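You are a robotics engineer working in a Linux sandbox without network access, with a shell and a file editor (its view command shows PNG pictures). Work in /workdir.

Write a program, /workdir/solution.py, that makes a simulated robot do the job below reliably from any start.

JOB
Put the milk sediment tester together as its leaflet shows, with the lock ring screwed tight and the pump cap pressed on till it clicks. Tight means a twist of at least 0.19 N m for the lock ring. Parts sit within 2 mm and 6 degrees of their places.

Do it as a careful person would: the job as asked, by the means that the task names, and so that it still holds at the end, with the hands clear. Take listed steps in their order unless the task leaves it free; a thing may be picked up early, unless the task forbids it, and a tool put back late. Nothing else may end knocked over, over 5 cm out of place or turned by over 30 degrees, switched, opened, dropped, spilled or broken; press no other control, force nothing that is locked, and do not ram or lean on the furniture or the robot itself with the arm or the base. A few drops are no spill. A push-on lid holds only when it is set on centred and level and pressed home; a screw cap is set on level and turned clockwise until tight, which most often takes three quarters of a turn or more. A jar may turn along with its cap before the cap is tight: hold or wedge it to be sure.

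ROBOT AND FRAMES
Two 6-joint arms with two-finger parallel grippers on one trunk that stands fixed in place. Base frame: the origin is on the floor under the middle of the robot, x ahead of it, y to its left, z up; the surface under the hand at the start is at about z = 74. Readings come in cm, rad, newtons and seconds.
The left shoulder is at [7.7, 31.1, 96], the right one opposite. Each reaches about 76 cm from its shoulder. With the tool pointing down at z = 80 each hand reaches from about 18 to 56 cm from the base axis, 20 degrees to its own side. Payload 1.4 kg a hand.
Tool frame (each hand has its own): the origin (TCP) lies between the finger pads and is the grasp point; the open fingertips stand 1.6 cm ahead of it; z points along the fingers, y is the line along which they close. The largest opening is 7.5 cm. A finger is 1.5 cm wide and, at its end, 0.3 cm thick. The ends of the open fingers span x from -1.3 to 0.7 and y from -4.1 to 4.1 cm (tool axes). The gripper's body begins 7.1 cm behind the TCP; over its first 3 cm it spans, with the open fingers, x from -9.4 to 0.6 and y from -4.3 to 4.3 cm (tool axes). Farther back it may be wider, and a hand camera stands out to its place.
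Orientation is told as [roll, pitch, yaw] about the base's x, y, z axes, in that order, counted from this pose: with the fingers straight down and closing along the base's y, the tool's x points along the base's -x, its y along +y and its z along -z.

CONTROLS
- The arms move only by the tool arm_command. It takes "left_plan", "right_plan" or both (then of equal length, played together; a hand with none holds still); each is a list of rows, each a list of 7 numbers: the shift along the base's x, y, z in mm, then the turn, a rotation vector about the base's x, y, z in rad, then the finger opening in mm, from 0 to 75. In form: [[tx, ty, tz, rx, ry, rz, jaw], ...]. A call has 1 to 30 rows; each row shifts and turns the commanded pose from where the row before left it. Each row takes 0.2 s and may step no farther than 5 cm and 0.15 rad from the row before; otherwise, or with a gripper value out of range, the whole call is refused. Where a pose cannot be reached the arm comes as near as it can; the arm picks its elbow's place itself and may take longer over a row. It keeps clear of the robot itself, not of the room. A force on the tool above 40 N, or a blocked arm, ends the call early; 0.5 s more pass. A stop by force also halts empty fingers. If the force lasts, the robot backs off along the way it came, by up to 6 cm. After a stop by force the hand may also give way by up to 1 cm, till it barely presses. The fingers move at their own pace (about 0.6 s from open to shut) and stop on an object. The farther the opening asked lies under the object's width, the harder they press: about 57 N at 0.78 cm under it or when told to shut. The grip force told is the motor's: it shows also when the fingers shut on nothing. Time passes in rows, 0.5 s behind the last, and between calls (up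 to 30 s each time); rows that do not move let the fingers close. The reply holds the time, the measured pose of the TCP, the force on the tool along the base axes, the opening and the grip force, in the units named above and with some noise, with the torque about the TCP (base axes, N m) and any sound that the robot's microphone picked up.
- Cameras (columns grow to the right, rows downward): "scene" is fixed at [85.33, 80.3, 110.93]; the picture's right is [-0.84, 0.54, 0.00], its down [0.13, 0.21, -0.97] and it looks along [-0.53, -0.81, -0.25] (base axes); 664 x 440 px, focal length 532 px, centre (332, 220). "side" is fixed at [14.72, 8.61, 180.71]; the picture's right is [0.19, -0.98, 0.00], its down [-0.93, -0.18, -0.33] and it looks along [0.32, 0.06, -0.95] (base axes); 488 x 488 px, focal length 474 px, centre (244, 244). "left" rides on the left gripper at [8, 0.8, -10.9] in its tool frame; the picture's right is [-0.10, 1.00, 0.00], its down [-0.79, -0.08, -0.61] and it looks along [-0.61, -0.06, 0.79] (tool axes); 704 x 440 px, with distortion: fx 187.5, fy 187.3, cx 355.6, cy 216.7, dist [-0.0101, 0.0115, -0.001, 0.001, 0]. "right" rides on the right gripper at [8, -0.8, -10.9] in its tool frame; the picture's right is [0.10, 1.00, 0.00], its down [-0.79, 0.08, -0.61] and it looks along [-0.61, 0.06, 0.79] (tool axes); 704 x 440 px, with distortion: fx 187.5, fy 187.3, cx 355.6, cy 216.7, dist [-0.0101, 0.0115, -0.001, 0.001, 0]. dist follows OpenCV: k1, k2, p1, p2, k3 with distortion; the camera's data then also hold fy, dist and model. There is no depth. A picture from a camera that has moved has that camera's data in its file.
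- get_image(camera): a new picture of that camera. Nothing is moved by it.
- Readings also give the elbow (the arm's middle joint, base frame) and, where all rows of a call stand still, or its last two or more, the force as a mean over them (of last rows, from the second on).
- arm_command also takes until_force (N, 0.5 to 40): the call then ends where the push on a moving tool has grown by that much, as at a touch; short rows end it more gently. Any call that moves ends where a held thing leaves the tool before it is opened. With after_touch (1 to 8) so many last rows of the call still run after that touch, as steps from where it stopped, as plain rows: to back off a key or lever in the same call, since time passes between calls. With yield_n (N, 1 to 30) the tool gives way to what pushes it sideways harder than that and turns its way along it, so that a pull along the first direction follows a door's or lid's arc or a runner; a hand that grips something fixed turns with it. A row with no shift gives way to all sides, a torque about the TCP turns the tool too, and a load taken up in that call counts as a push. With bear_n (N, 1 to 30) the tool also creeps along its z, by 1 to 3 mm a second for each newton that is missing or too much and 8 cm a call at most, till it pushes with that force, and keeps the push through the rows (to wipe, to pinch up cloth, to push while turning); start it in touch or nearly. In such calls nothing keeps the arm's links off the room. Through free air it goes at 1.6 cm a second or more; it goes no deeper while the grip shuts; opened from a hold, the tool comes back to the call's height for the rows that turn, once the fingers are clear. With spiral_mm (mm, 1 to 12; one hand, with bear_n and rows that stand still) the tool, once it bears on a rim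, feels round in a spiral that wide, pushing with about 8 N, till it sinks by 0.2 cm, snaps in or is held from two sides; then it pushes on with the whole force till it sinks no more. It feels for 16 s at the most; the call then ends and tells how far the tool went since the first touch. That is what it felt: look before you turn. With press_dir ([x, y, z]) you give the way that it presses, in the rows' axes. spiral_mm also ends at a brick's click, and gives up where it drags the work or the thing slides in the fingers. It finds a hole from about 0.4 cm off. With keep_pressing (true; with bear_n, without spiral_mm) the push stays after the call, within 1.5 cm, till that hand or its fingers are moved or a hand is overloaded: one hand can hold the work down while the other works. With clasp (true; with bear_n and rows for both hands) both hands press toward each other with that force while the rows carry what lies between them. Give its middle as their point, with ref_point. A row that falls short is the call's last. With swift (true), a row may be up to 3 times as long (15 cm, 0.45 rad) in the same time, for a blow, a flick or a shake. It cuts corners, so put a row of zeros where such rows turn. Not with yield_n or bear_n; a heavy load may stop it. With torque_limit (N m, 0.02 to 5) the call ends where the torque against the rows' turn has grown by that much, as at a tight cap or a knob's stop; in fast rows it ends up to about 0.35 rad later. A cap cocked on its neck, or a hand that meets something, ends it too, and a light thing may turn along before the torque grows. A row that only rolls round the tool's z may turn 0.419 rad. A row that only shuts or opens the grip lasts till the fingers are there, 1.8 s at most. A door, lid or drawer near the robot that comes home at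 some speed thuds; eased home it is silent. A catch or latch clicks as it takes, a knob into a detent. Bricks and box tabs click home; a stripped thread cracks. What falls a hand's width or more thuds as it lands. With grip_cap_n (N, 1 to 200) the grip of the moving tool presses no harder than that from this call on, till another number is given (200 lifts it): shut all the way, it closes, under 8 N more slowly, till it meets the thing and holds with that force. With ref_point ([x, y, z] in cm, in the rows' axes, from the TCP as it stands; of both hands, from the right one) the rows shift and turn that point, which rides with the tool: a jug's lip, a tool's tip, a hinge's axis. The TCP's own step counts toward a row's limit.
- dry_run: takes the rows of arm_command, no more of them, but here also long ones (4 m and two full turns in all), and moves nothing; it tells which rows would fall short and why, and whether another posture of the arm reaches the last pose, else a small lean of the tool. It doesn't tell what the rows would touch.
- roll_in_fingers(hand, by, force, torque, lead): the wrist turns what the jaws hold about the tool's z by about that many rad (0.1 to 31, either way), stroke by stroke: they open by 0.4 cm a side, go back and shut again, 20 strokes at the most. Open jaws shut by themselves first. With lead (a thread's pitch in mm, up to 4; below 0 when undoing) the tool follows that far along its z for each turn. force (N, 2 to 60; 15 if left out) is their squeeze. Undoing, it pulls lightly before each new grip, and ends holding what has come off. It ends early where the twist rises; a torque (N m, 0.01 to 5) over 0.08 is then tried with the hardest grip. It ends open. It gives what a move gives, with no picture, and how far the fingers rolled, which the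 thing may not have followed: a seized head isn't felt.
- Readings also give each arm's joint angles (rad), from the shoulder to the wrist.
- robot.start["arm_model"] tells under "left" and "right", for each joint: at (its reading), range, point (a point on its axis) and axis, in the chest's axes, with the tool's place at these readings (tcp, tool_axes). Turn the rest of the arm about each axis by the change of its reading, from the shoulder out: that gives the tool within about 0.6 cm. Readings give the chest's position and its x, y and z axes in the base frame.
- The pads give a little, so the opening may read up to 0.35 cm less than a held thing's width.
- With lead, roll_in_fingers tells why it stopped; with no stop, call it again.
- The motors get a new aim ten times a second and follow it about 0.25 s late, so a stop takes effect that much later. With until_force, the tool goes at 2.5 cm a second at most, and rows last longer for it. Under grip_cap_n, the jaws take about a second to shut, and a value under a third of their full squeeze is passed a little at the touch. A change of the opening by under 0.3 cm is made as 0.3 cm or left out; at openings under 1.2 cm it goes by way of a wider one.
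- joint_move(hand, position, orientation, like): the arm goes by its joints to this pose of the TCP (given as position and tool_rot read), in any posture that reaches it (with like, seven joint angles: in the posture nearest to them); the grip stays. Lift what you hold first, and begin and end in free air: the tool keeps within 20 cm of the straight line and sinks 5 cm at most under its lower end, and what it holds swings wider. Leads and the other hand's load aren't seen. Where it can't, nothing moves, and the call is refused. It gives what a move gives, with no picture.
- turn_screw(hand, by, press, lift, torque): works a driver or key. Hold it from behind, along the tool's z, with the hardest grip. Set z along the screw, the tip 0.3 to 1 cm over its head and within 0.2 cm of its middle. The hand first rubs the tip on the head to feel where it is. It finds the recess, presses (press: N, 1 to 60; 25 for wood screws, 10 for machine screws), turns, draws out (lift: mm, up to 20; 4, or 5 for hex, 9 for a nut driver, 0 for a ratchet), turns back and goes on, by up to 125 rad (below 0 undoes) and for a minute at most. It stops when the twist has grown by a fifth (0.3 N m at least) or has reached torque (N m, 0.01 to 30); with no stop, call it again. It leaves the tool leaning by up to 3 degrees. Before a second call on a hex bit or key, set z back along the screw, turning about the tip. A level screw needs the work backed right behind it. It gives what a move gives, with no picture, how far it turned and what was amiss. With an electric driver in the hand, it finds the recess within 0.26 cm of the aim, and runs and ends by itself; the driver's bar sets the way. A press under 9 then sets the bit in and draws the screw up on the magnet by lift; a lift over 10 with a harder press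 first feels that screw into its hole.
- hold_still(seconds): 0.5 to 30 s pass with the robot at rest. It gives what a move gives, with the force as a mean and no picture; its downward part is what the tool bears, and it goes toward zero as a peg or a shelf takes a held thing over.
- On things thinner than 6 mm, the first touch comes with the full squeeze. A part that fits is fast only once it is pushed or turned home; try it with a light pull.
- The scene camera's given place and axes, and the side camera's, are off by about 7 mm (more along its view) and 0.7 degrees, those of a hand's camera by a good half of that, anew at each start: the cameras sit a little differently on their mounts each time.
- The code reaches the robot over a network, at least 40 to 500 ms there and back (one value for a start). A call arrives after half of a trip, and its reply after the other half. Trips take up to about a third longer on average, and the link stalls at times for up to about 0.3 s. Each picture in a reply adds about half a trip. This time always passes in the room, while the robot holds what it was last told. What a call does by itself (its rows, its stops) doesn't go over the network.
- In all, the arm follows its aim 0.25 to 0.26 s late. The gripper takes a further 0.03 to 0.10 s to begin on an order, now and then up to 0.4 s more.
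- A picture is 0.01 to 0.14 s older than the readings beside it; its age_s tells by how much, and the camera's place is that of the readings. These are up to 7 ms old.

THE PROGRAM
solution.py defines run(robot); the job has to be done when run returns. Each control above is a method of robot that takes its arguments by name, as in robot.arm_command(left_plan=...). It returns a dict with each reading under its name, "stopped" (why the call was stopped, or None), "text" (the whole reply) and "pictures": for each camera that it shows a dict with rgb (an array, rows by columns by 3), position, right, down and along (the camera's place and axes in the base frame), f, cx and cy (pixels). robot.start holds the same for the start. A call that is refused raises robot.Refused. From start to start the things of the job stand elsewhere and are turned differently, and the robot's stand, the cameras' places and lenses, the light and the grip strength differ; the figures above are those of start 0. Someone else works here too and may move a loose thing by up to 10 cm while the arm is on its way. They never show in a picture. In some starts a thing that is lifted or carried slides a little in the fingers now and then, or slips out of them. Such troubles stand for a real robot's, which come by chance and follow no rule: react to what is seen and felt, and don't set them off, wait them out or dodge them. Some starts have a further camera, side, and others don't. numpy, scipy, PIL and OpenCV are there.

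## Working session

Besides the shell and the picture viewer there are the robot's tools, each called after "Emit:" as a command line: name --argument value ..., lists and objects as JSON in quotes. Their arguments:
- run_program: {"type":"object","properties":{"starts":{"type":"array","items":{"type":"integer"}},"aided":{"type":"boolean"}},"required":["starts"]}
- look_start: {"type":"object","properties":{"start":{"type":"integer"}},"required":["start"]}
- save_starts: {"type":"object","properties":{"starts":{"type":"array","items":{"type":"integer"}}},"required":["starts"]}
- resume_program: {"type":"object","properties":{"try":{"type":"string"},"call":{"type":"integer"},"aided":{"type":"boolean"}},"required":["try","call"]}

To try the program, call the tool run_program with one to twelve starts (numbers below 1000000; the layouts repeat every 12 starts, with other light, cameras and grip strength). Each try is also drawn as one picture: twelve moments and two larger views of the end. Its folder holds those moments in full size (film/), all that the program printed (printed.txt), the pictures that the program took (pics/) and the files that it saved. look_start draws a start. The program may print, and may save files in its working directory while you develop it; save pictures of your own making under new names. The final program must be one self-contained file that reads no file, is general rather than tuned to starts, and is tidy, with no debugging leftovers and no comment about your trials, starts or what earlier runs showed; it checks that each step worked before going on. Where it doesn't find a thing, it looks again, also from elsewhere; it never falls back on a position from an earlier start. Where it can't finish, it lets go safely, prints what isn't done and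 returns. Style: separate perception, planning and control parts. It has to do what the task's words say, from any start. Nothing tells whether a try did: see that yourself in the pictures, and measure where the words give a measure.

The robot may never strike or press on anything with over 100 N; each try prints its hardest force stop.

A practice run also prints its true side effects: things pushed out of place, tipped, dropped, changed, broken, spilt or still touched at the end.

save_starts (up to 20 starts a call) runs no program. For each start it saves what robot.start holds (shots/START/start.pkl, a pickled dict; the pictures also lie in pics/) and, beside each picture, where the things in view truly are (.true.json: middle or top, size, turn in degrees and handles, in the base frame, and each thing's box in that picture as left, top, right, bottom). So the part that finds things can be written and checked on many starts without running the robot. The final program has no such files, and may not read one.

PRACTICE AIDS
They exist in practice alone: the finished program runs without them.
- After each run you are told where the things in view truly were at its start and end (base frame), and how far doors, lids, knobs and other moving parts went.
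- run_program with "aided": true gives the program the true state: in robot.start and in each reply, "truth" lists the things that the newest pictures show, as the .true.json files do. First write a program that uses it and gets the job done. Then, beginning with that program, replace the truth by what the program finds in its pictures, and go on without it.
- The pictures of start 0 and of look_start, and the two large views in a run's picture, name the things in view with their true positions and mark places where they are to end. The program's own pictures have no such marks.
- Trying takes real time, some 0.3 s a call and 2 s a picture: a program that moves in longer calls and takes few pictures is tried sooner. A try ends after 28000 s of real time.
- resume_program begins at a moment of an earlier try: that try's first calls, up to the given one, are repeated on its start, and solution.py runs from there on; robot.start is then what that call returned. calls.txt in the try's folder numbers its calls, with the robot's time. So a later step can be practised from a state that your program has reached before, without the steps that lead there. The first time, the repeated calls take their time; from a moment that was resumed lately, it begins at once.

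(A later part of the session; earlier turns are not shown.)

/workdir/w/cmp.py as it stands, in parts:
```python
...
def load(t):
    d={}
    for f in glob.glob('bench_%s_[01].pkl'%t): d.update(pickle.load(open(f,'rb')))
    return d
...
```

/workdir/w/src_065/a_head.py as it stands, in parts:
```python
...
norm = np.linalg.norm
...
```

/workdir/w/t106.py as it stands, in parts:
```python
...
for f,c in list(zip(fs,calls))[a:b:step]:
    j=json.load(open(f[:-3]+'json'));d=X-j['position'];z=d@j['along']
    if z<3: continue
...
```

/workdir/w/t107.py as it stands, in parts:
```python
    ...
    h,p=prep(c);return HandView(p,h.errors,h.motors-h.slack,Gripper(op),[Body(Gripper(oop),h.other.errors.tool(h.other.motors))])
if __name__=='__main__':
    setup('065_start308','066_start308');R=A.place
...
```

```bash
cd /workdir && cat > w/t110.py <<'E'
import json,glob,sys,cv2,numpy as np
def crops(files,P,half=5,size=300):
    out=[]
    for f in files:
        c=json.load(open(f.replace('.png','.json')))
        im=cv2.imread(f)
        d=np.array(P)-np.array(c['position'])
        z=d@np.array(c['along'])
        if z<3: continue
        u=c['cx']+c['f']*(d@np.array(c['right']))/z; v=c['cy']+c['f']*(d@np.array(c['down']))/z
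        if not(0<u<im.shape[1] and 0<v<im.shape[0]): continue
        s=c['f']*half/z
        M=np.array([[size/2/s,0,size/2-u*size/2/s],[0,size/2/s,size/2-v*size/2/s]])
        o=cv2.warpAffine(im,M,(size,size),flags=cv2.INTER_CUBIC)
        cv2.putText(o,f.split('/')[-1][:-4]+' %.0f'%np.linalg.norm(d),(3,14),0,0.45,(0,255,255),1)
        out.append((np.linalg.norm(d)/c['f'],o))
    return out
if __name__=='__main__':
    fs=sorted(glob.glob('runs/034_start6/pics/*.png'))+sorted(glob.glob('runs/021_start6/pics/*.png'))+sorted(glob.glob('runs/020_start6/pics/*.png'))
    o=crops(fs,(55.6,-14.2,75.5),5.5,400)
    o.sort(key=lambda t:t[0])
    print(len(o))
    o=[t[1] for t in o][:60:5]
    while len(o)%4:o.append(o[0]*0)
    cv2.imwrite('w/l6.png',np.vstack([np.hstack(o[i:i+4]) for i in range(0,len(o),4)]))
E
python3 w/t110.py; cat runs/034_start6/pics/*right.json | head -c 700; cat runs/021_start6/calls.txt | head -60
```

```text
50
{"position": [30.52, -24.3, 91.23], "right": [0.1366, 0.9905, -0.0158], "down": [-0.0301, 0.0201, 0.9993], "along": [0.9902, -0.1361, 0.0325], "f": 187.5, "cx": 355.6, "cy": 216.7, "fy": 187.3, "dist": [-0.0101, 0.0115, -0.001, 0.001, 0], "model": "radial", "age_s": 0.092}{"position": [43.52, -10.79, 89.87], "right": [0.2532, 0.9674, 0.0018], "down": [0.5163, -0.1366, 0.8454], "along": [0.8181, -0.2131, -0.5341], "f": 187.5, "cx": 355.6, "cy": 216.7, "fy": 187.3, "dist": [-0.0101, 0.0115, -0.001, 0.001, 0], "model": "radial", "age_s": 0.098}{"position": [44.09, -10.75, 86.42], "right": [0.2506, 0.968, 0.0042], "down": [0.5175, -0.1376, 0.8445], "along": [0.8182, -0.2094, -0.5355], "f": 187.51 1.4 s arm_command
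2 2.9 s hold_still
3 3.4 s get_image
4 4.1 s get_image
5 6.1 s arm_command
6 7.5 s hold_still
7 8.0 s get_image
8 8.8 s get_image
9 10.8 s arm_command
10 12.3 s hold_still
11 12.7 s get_image
12 13.4 s get_image
13 15.5 s arm_command
14 17.0 s hold_still
15 17.5 s get_image
16 18.3 s get_image
17 20.4 s arm_command
18 21.9 s hold_still
19 22.4 s get_image
20 23.1 s get_image
21 25.1 s arm_command
22 26.6 s hold_still
23 27.1 s get_image
24 27.8 s get_image
25 29.8 s arm_command
26 31.3 s hold_still
27 31.8 s get_image
28 32.5 s get_image
29 34.5 s arm_command
30 36.0 s hold_still
31 36.5 s get_image
32 37.2 s get_image
```

View /workdir/w/l6.png

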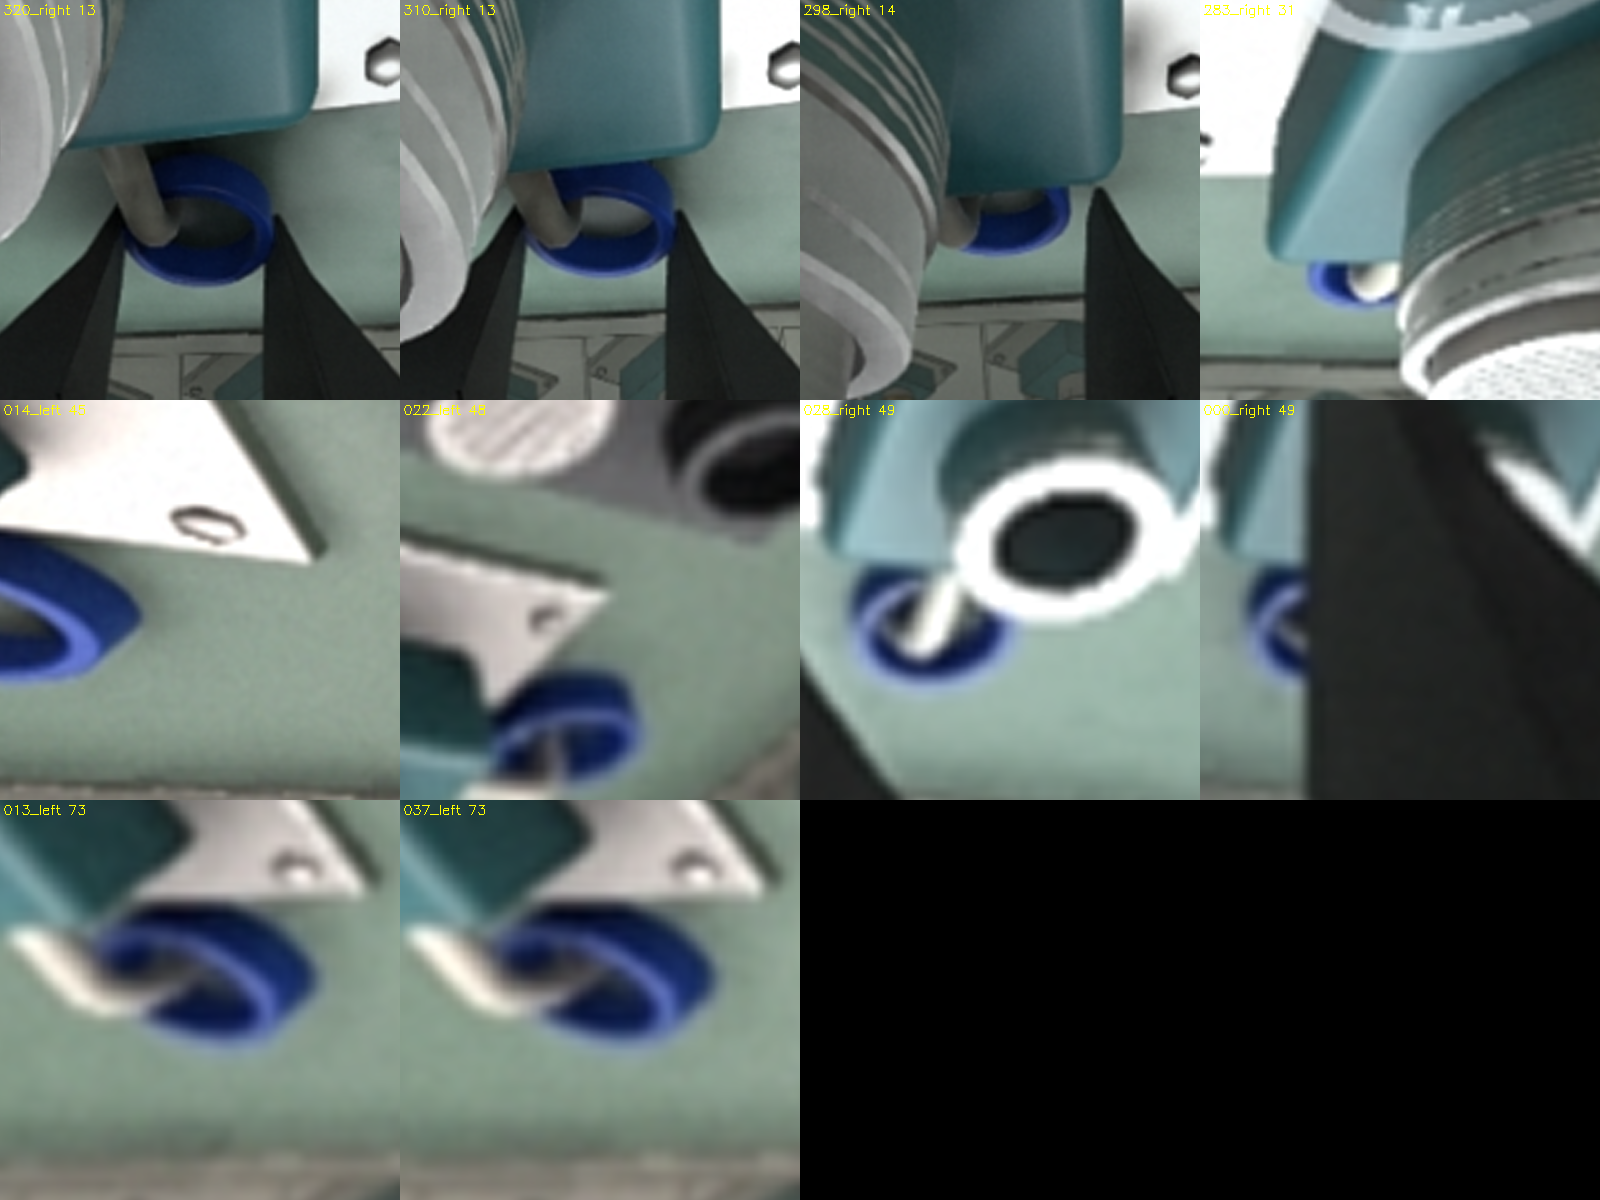

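View /workdir/runs/067_start6/pics/000_scene.png

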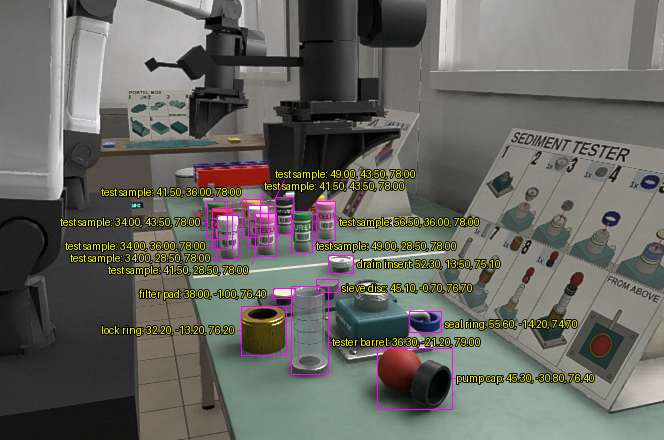

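```bash
cd /workdir && cat w/hooks.py | head -150; ls runs/064_start288; cat src/f_plan.py | grep -n "DRAIN\|drain" ; grep -n "DRAIN\|is_caught" src/*.py
```

```text
# development hooks, executed in the namespace of the solution
import pickle as _pk, io as _io, time as _time, os as _os, traceback as _tb
np.set_printoptions(precision=2,suppress=True,linewidth=200)
_G=globals()
class _P(_pk.Pickler):
    def persistent_id(s,o):
        if isinstance(o,type) and _G.get(o.__name__) is o: return ('g',o.__name__)
        if id(o) in _CONST: return ('g',_CONST[id(o)])
        if isinstance(o,np.ndarray) and o.ndim==3 and o.shape[0]>300:
            return ('pic',_PICS.get(_sig(o))) if o.dtype==np.uint8 else ('drop',0)
        if o is _S.get('robot') and o is not None: return ('robot',0)
    def reducer_override(s,o):
        if isinstance(o,Gripper): return Gripper,(o.half*2,)
        if isinstance(o,View): return _new,(type(o),),{k:v for k,v in o.__dict__.items() if k not in('image','field','features')}
        if type(o).__name__ in _G and _G[type(o).__name__] is type(o): return _new,(type(o),),o.__dict__
        return NotImplemented
def _new(c): return object.__new__(c)
class _U(_pk.Unpickler):
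    def persistent_load(s,p):
        if p[0]=='g': return _G[p[1]]
        if p[0]=='pic': return cv2.imread(p[1])[:,:,::-1].copy() if p[1] else None
        if p[0]=='robot': return _S.get('robot')
_CONST={id(v):k for k,v in list(_G.items()) if isinstance(v,(Turned,Group,Colour)) or k=='_new'}
_PICS={};_S={'truth':{},'calls':0,'n':0}
def _sig(a): return hash(a[::16,::16].tobytes())
def _dumps(o): f=_io.BytesIO();_P(f).dump(o);return f.getvalue()
def _loads(b): return _U(_io.BytesIO(b)).load()
def _log(*a):
    _print('[%d %.0fs]'%(_S['calls'],_S['A'].link.readings['time']),*a,file=_S.setdefault('log',None) or _S.__setitem__('log',open('log.txt','w')) or _S['log'],flush=True)
import builtins as _bi
_print=_bi.print
def _both(*a):
    e=__import__('sys').exc_info()[1]
    if e is not None and not isinstance(e,(Failure,DeadEnd,_Done)): a=(*a,'BUG',_tb.format_exc())
    _log(*a);_print('[%d]'%_S['calls'],*a,flush=True)
def _err(part):
    t=_S['truth'].get(part.name)
    if t is None or part.pose is None: return ''
    P=_S['A'].place;s=' est-true %s tilt %.0f/%s'%(np.round((part.middle-t['centre']-_S.get('bias',0))*10,1),np.degrees(angle_between(part.pose.axis,UP)),t.get('tilt'))
    return s
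def _wrap(cls,name,after=None,snap=False,before=None):
    f=getattr(cls,name)
    def g(self,*a,**k):
        if before: before(self,*a,**k)
        if snap:
            _S['n']+=1;_pk.dump((_S['n'],name,_dumps((self,a,k)),dict(_S['truth'])),_S['snap']);_S['snap'].flush()
        r=f(self,*a,**k)
        if after: after(r,self,*a,**k)
        return r
    setattr(cls,name,g)
def _install_hooks():
    def call(r,link,name,**k):
        _S['calls']+=1
        if _time.process_time()>900: _both('CPU LIMIT');raise _Done()
        for t in r.get('truth') or []: _S['truth'][t['name']]=t
        if name=='get_image':
            c=k['camera'];_os.makedirs('im',exist_ok=True);fn=_os.path.abspath('im/%d_%s.png'%(_S['calls'],c));rgb=r['pictures'][c]['rgb'];cv2.imwrite(fn,rgb[:,:,::-1],[cv2.IMWRITE_PNG_COMPRESSION,1]);_PICS[_sig(rgb)]=fn
        if r.get('stopped'): _log('STOP',r['stopped'][:90])
        for l in r['text'].splitlines():
            if l.startswith('heard'): _log(l)
        _pk.dump((_S['calls'],name,k,{a:b for a,b in r.items() if a not in('pictures','truth','text')}),_S['rec'])
    _wrap(Link,'call',call)
    def off(P,part): return '%s'%np.round((part.pose.p-P.seat_of(part).p)*10,1)
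    _wrap(WorkPlace,'calibrate',lambda r,P,v:_log('#%d calibrate'%_S['n'],r and P.foot.pose.p,P.leaflet is not None),True)
    _wrap(WorkPlace,'search',lambda r,P,p,v,*a:_log('#%d search'%_S['n'],p.name,len(v),'%.2f'%r[0][0],r[0][1] and r[0][1].p,_err(p)),True)
    _wrap(WorkPlace,'track',lambda r,P,p,v,*a,**k:_log('#%d track'%_S['n'],p.name,r,'%.2f'%p.merit(v,P.others(p)),_err(p)),True)
    def held(r,P,p,v):
        t=_S['truth'].get(p.name);tr=''
        if t: tr='true off %s'%np.round((np.array(t['centre'])-UP*(p.shape.height/2+p.seat)-_S['foot'](P))*10,1)
        _log('#%d held'%_S['n'],p.name[:6],'%.2f'%(r and p.merit(v,P.others(p))),'off',off(P,p),'tilt %.1f/%s'%(np.degrees(angle_between(p.pose.axis,UP)),t and t.get('tilt')),tr if len(v)>1 else _err(p),'in hand',p.in_hand and p.in_hand.p)
    _wrap(WorkPlace,'track_held',held,True)
    _wrap(WorkPlace,'inspect',held if 0 else lambda r,P,p,v:held(r,P,p,v),True)
    def foot(P):
        c=P.foot.pose.p.copy();c[2]=74
        if abs(heading_of(P.foot.pose.R[:,0]))<0.1: c[:2]=np.round(c[:2])
        return c
    _S['foot']=foot
    def tr(part,r):
        if r.hand is None or not np.isfinite(r.cost): return
        g=part.pose@r.hold;_log('PLAN',part.name,'cost %.1f'%r.cost,r.hand.name,'hd %.0f tilt %.0f'%(np.degrees(heading_of(g.R[:,1]))-90,np.degrees(angle_between(g.axis,-UP))),'stage',r.stage and r.stage.p)
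    f=_G['plan_transfer']
    def pt(*a): r=f(*a);tr(*r);return r
    _G['plan_transfer']=pt
    _wrap(Hand,'shut',lambda r,h,f:_log('shut',h.name,h.opening,*(['ring %.2f'%(_S['A'].place.parts[5].pose.p[2]-BENCH)] if h.load is None else [])))
    _wrap(WorkPlace,'check_stack',before=lambda P,v:P.stack and _log('top merit %.2f'%P.stack[-1].merit(v,P.others(P.stack[-1]))))
    def ck(A):
        part=A.place.next_part;tag='%s%s'%(part.name.split()[0],'F' if part in A.place.stack else '');_log('==== checkpoint',tag)
        open('ck_%d.pkl'%_S['calls'],'wb').write(_pk.dumps((_dumps(A),_S['calls'],_S['truth'],_PICS)))
    _wrap(Assembler,'advance',before=ck)
    _wrap(Assembler,'wind_up',lambda r,A,h,arc,p,t:_log('wind_up',r,'need %.2f'%t,'got %.2f'%h.twist(p)))
    if '_extra_hooks' in _G: _extra_hooks()
def _run(robot,resume=None):
    _G['print']=_both;_install_hooks();_S.update(robot=robot,snap=open('snaps.pkl','wb'),rec=open('rec.pkl','wb'));t0=_time.time()
    for t in robot.start.get('truth') or []: _S['truth'][t['name']]=t
    if resume:
        b,_S['calls'],tr,pics=_pk.load(open(resume,'rb'));_PICS.update(pics);_S['truth']={**tr,**_S['truth']};A=_loads(b)
        for h in A.hands: _PICS[_sig(h.first_shot[0]['rgb'])]=[v for v in pics.values() if v.endswith('0_%s.png'%h.name)][0]
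        fresh={p.name:p for p in parts_in_order()}
        for p in A.place.parts:
            for k in('grip','gates','clarity','core','probes','colour'): setattr(p,k,getattr(fresh[p.name],k))
            p.__dict__.setdefault('to_fasten',p.shape in(LOCK,CAP))
        for p in A.place.parts: p.__dict__.setdefault('doubt',.6);p.__dict__.setdefault('tolerance',fresh[p.name].tolerance)
        for h in A.hands: h.__dict__.setdefault('tried',[]);h.__dict__.setdefault('asked',np.zeros(3))
        _c=_os.path.dirname(resume)+'/clutter.npy';A.place.__dict__.setdefault('clutter',np.load(_c) if _os.path.exists(_c) else np.zeros((0,3)))
        A.place.__dict__.setdefault('borders',{1:39.,-1:39.})
        A.__dict__.setdefault('futile_searches',0)
        A.__dict__.setdefault('random',np.random.default_rng(0))
        Assembler.survey=lambda s:None
    else:
        _os.makedirs('im',exist_ok=True)
        for c in HANDS:
            fn=_os.path.abspath('im/0_%s.png'%c);rgb=robot.start['pictures'][c]['rgb'];cv2.imwrite(fn,rgb[:,:,::-1]);_PICS[_sig(rgb)]=fn
        A=Assembler(robot)
    _S['A']=A
    try: A.run()
    except _Done: pass
    except Exception: _tb.print_exc(file=__import__('sys').stdout)
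    if _S['truth'] and A.place.foot is not None:
        _both('TRUE off',*['%s %s'%(p.name[:4],np.round((np.array(_S['truth'][p.name]['centre'])-UP*(p.shape.height/2+p.seat)-_S['foot'](A.place))*10).astype(int)) for p in A.place.parts if p.name in _S['truth']])
    _S['rec'].flush();_both('END real %.0fs cpu %.0fs stack %d'%(_time.time()-t0,_time.process_time(),len(A.place.stack)))
class _Done(BaseException): pass
calls.txt
ck_117.pkl
ck_176.pkl
ck_227.pkl
ck_306.pkl
ck_359.pkl
ck_46.pkl
ck_476.pkl
ck_55.pkl
ck_607.pkl
ck_63.pkl
ck_663.pkl
film
film.png
im
log.txt
pics
printed.txt
rec.pkl
snaps.pkl
solution.py
23:    drain = box_body(frame, (4, -0.6, 0), DRAIN + (0.5, 0.6, 3.2))
27:    return [TRUNK, drain, behind, *(box_body(frame, *box) for box in beside), *place.others(but), *maybe_fitted]
src/b_models.py:204:DRAIN = np.array([8.5, 0.0, 0.0])  # where the foot's drain tube runs down into the bench
src/e_state.py:64:    def is_caught(self, part):
src/e_state.py:66:        offset = self.foot.pose.local(part.middle) - DRAIN
src/f_plan.py:23:    drain = box_body(frame, (4, -0.6, 0), DRAIN + (0.5, 0.6, 3.2))
src/h_job.py:433:        elif self.place.is_caught(part):
```

```bash
cd /workdir && grep -l -i "tube\|drain" w/*.py | head -20; for f in $(grep -l "8\.5" w/t*.py); do echo == $f; head -30 $f; done | head -150
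```

```text
w/e4.py
w/fallback_044.py
w/fallback_062.py
w/fallback_064.py
w/fallback_065.py
w/off.py
w/reg.py
w/t13.py
w/t15.py
w/t16.py
w/t72.py
w/t73.py
w/t95.py
== w/t83.py
from dbg import *
P,a,k,T=snap('051_start226',14);c=P.clutter;print(len(c))
im=np.full((500,1300,3),255,np.uint8)
for p in c: cv2.circle(im,(int(650-p[1]*10),int(750-p[0]*10)),3,(0,0,0),-1)
for x in (39,46.5,54):
    for y in (43.5,51,58.5): cv2.circle(im,(int(650-y*10),int(750-x*10)),20,(0,0,255),1)
cv2.imwrite('a.png',im)
== w/t94.py
import glob,json,numpy as np,cv2
feet={265:(52,-10),266:(52,-5),267:(57,-5),268:(52,-10),269:(52,-10),270:(47,-15),271:(52,-10),272:(57,-5),273:(52,0),274:(52,0),275:(52,-10)}
c=[]
for s,f in feet.items():
    P=np.array([f[0]+8.5,f[1],74.8])
    for j in glob.glob('../runs/062_start%d/pics/*_[lr]*.json'%s):
        d=json.load(open(j));v=P-d['position'];z=v@d['along']
        if z<3: continue
        u=np.array([v@d['right'],v@d['down']])/z*d['f']+[d['cx'],d['cy']]
        if not(60<u[0]<640 and 50<u[1]<390): continue
        if abs(v[1])<1.2*abs(v[0]) and v[0]>0: continue
        c.append((np.linalg.norm(v)+0.7*abs(v[2]),j,u,s))
c.sort(key=lambda t:t[0]);ims=[];cnt={}
for r,j,u,s in c:
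    cnt[s]=cnt.get(s,0)+1
    if cnt[s]>3: continue
    im=cv2.imread(j[:-4]+'png');x,y=u.astype(int);t=cv2.resize(im[y-45:y+45,x-50:x+50][::-1,::-1],None,fx=4,fy=4,interpolation=cv2.INTER_CUBIC)
    cv2.putText(t,'%d %s'%(s,j.split('/')[-1][:-5]),(5,20),0,.6,(0,255,255),2);ims.append(t)
    if len(ims)==12: break
cv2.imwrite('a.png',np.vstack([np.hstack(ims[i:i+4]) for i in (0,4,8)]))
```

```bash
cd /workdir/w && python3 t94.py; cat t95.py
```

```text
from dbg import *
c=[]
for r in ['056_start%d'%s for s in (252,253,254,255,256,260,261,262,263)]:
    S=records(rundir(r)+'/snaps.pkl');SN[r]={s[0]:s for s in S}
    for s in S:
        if s[1] not in('search','track'): continue
        P,a,k,T=snap(r,s[0]);refresh(P)
        X=P.foot.pose.apply(DRAIN+lattice(.8,.8)+(0,0,.9))
        for v in a[1][-2:]:
            d=P.foot.pose.apply(DRAIN)-v.pose.p
            if v.rgb is not None and v.sees(X,P.things).mean()>0.9: c.append((v.pixel_size(X[0])*187+.6*abs(d[2]),r,s[0],P,v))
c.sort(key=first);ims=[];seen=[]
for q,r,n,P,v in c:
    if any(norm(v.pose.p-p)<3 for p in seen): continue
    seen.append(v.pose.p);P.locate([v])
    u=v.project(P.foot.pose.apply(DRAIN+(0,0,1)));x,y=u.astype(int);H=22;Z=9
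    t=cv2.resize(v.rgb[y-H:y+H,x-H:x+H,::-1],None,fx=Z,fy=Z,interpolation=cv2.INTER_CUBIC).copy()
    for z,col in((0,(0,0,255)),(.5,(0,255,255))):
        for p in v.project(P.foot.pose.apply(DRAIN+0.5*level(np.arange(12)*np.pi/6)+z*UP)):
            cv2.circle(t,tuple(((p-(x-H,y-H)+.5)*Z).astype(int)),1,col,-1)
    t=t[::-1,::-1].copy();cv2.putText(t,'%s %d'%(r[4:],n),(5,20),0,.6,(0,255,255),2);ims.append(t)
    if len(ims)==8: break
cv2.imwrite('a.png',np.vstack([np.hstack(ims[i:i+4]) for i in (0,4)]))
```

View /workdir/w/a.png

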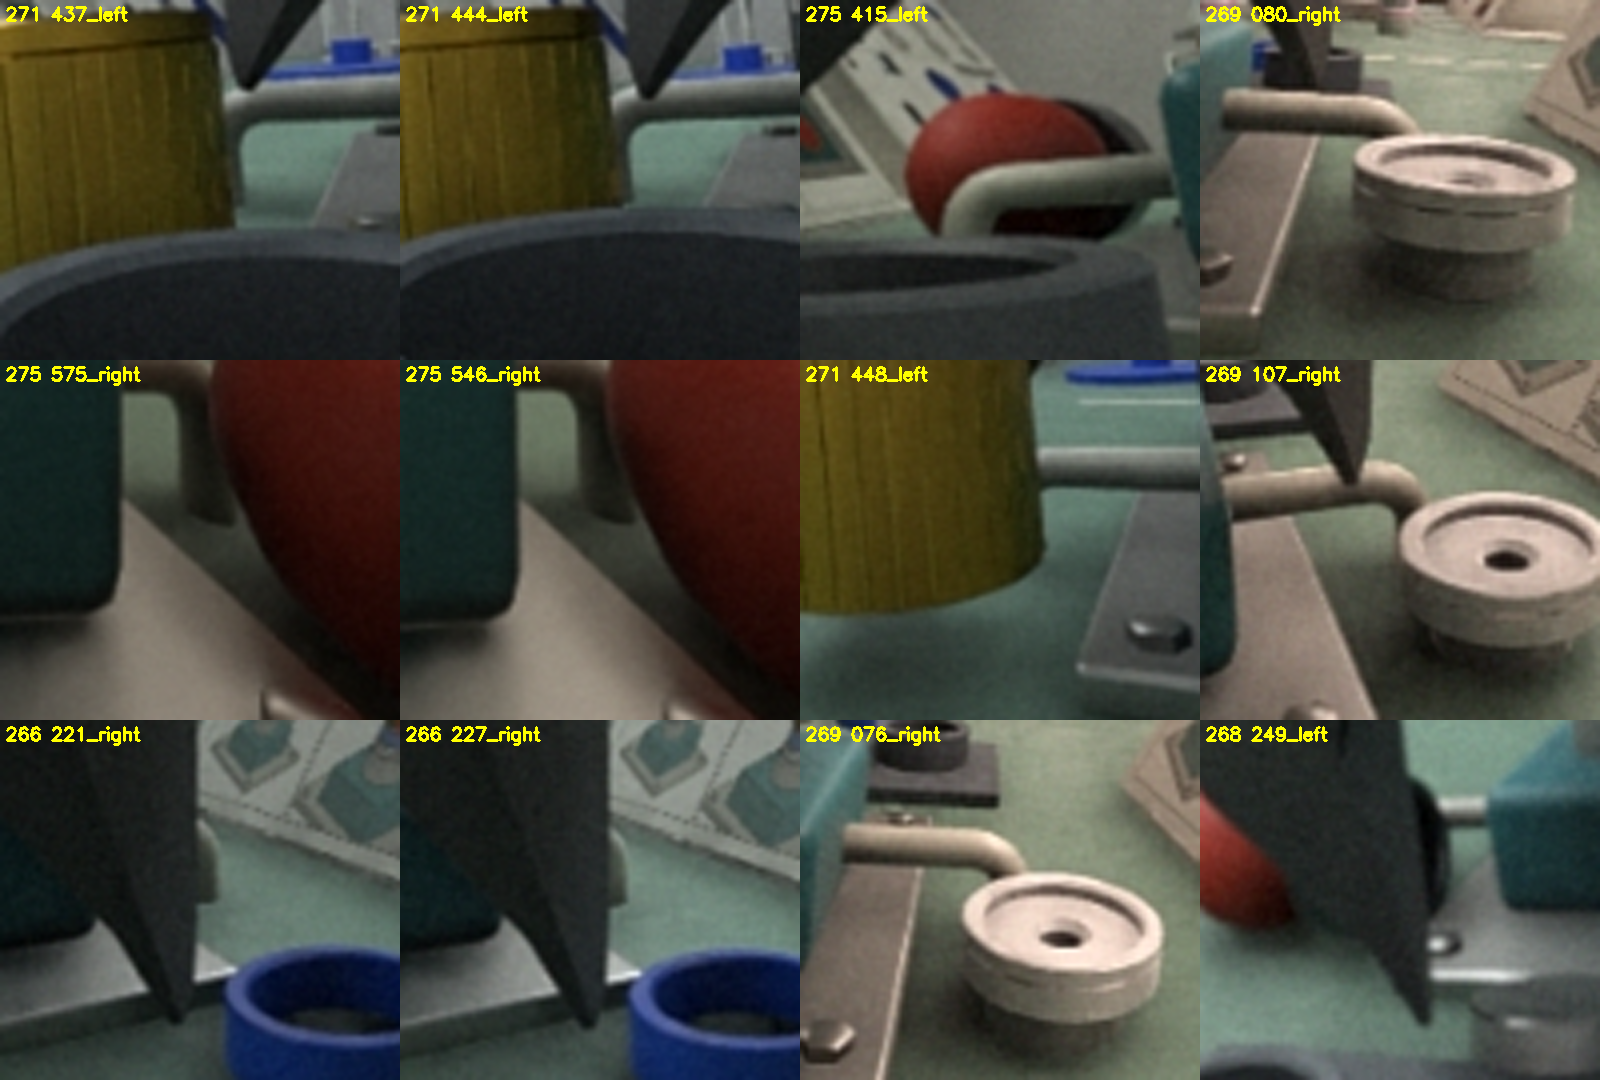

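```bash
cd /workdir/w && time python3 t95.py 2>&1 | tail -5
```

```text
real	0m14.832s
user	0m15.734s
sys	0m0.396s
```

View /workdir/w/a.png

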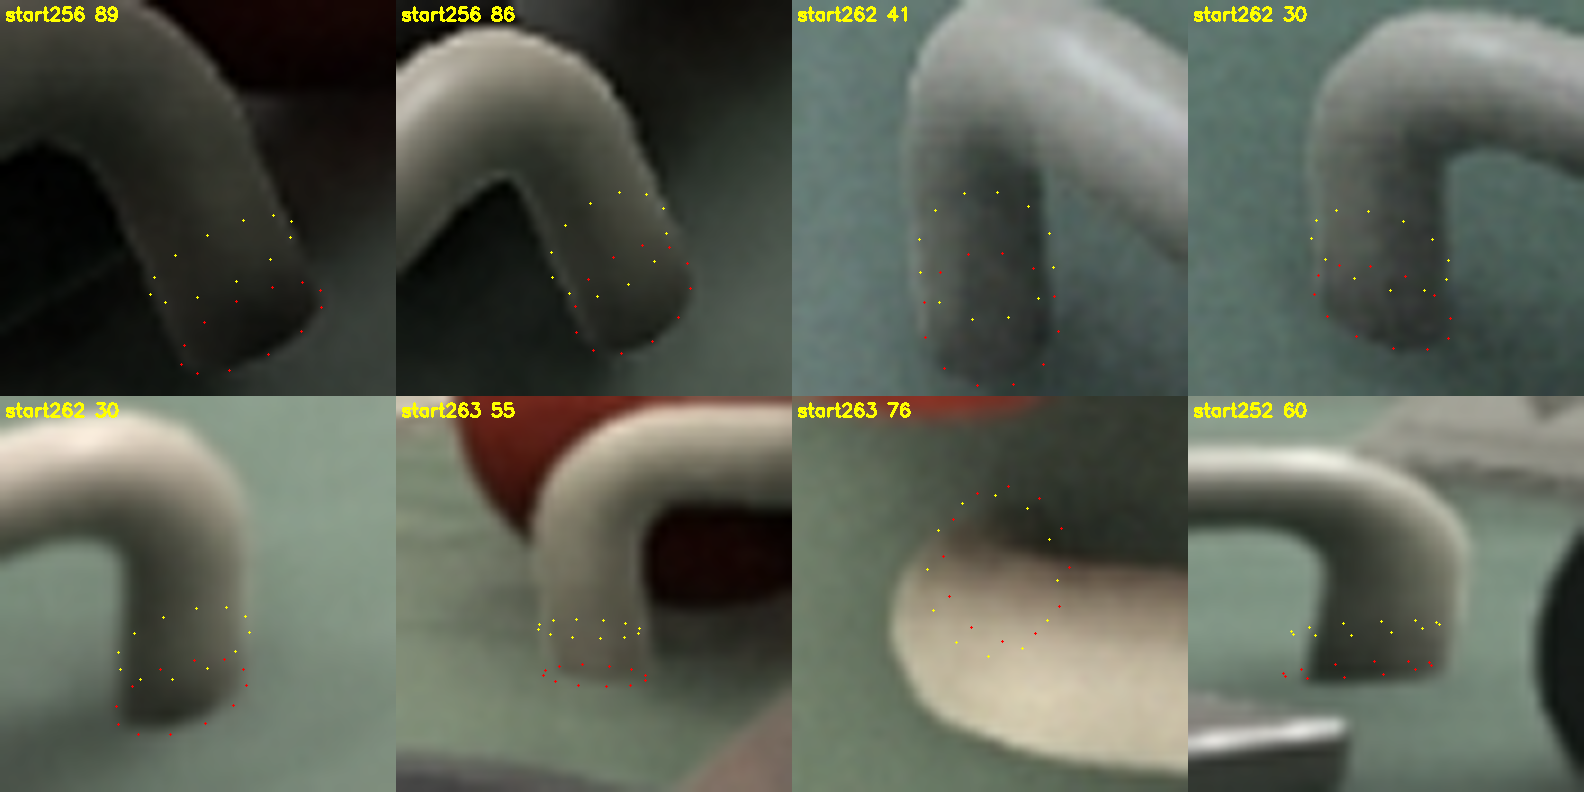

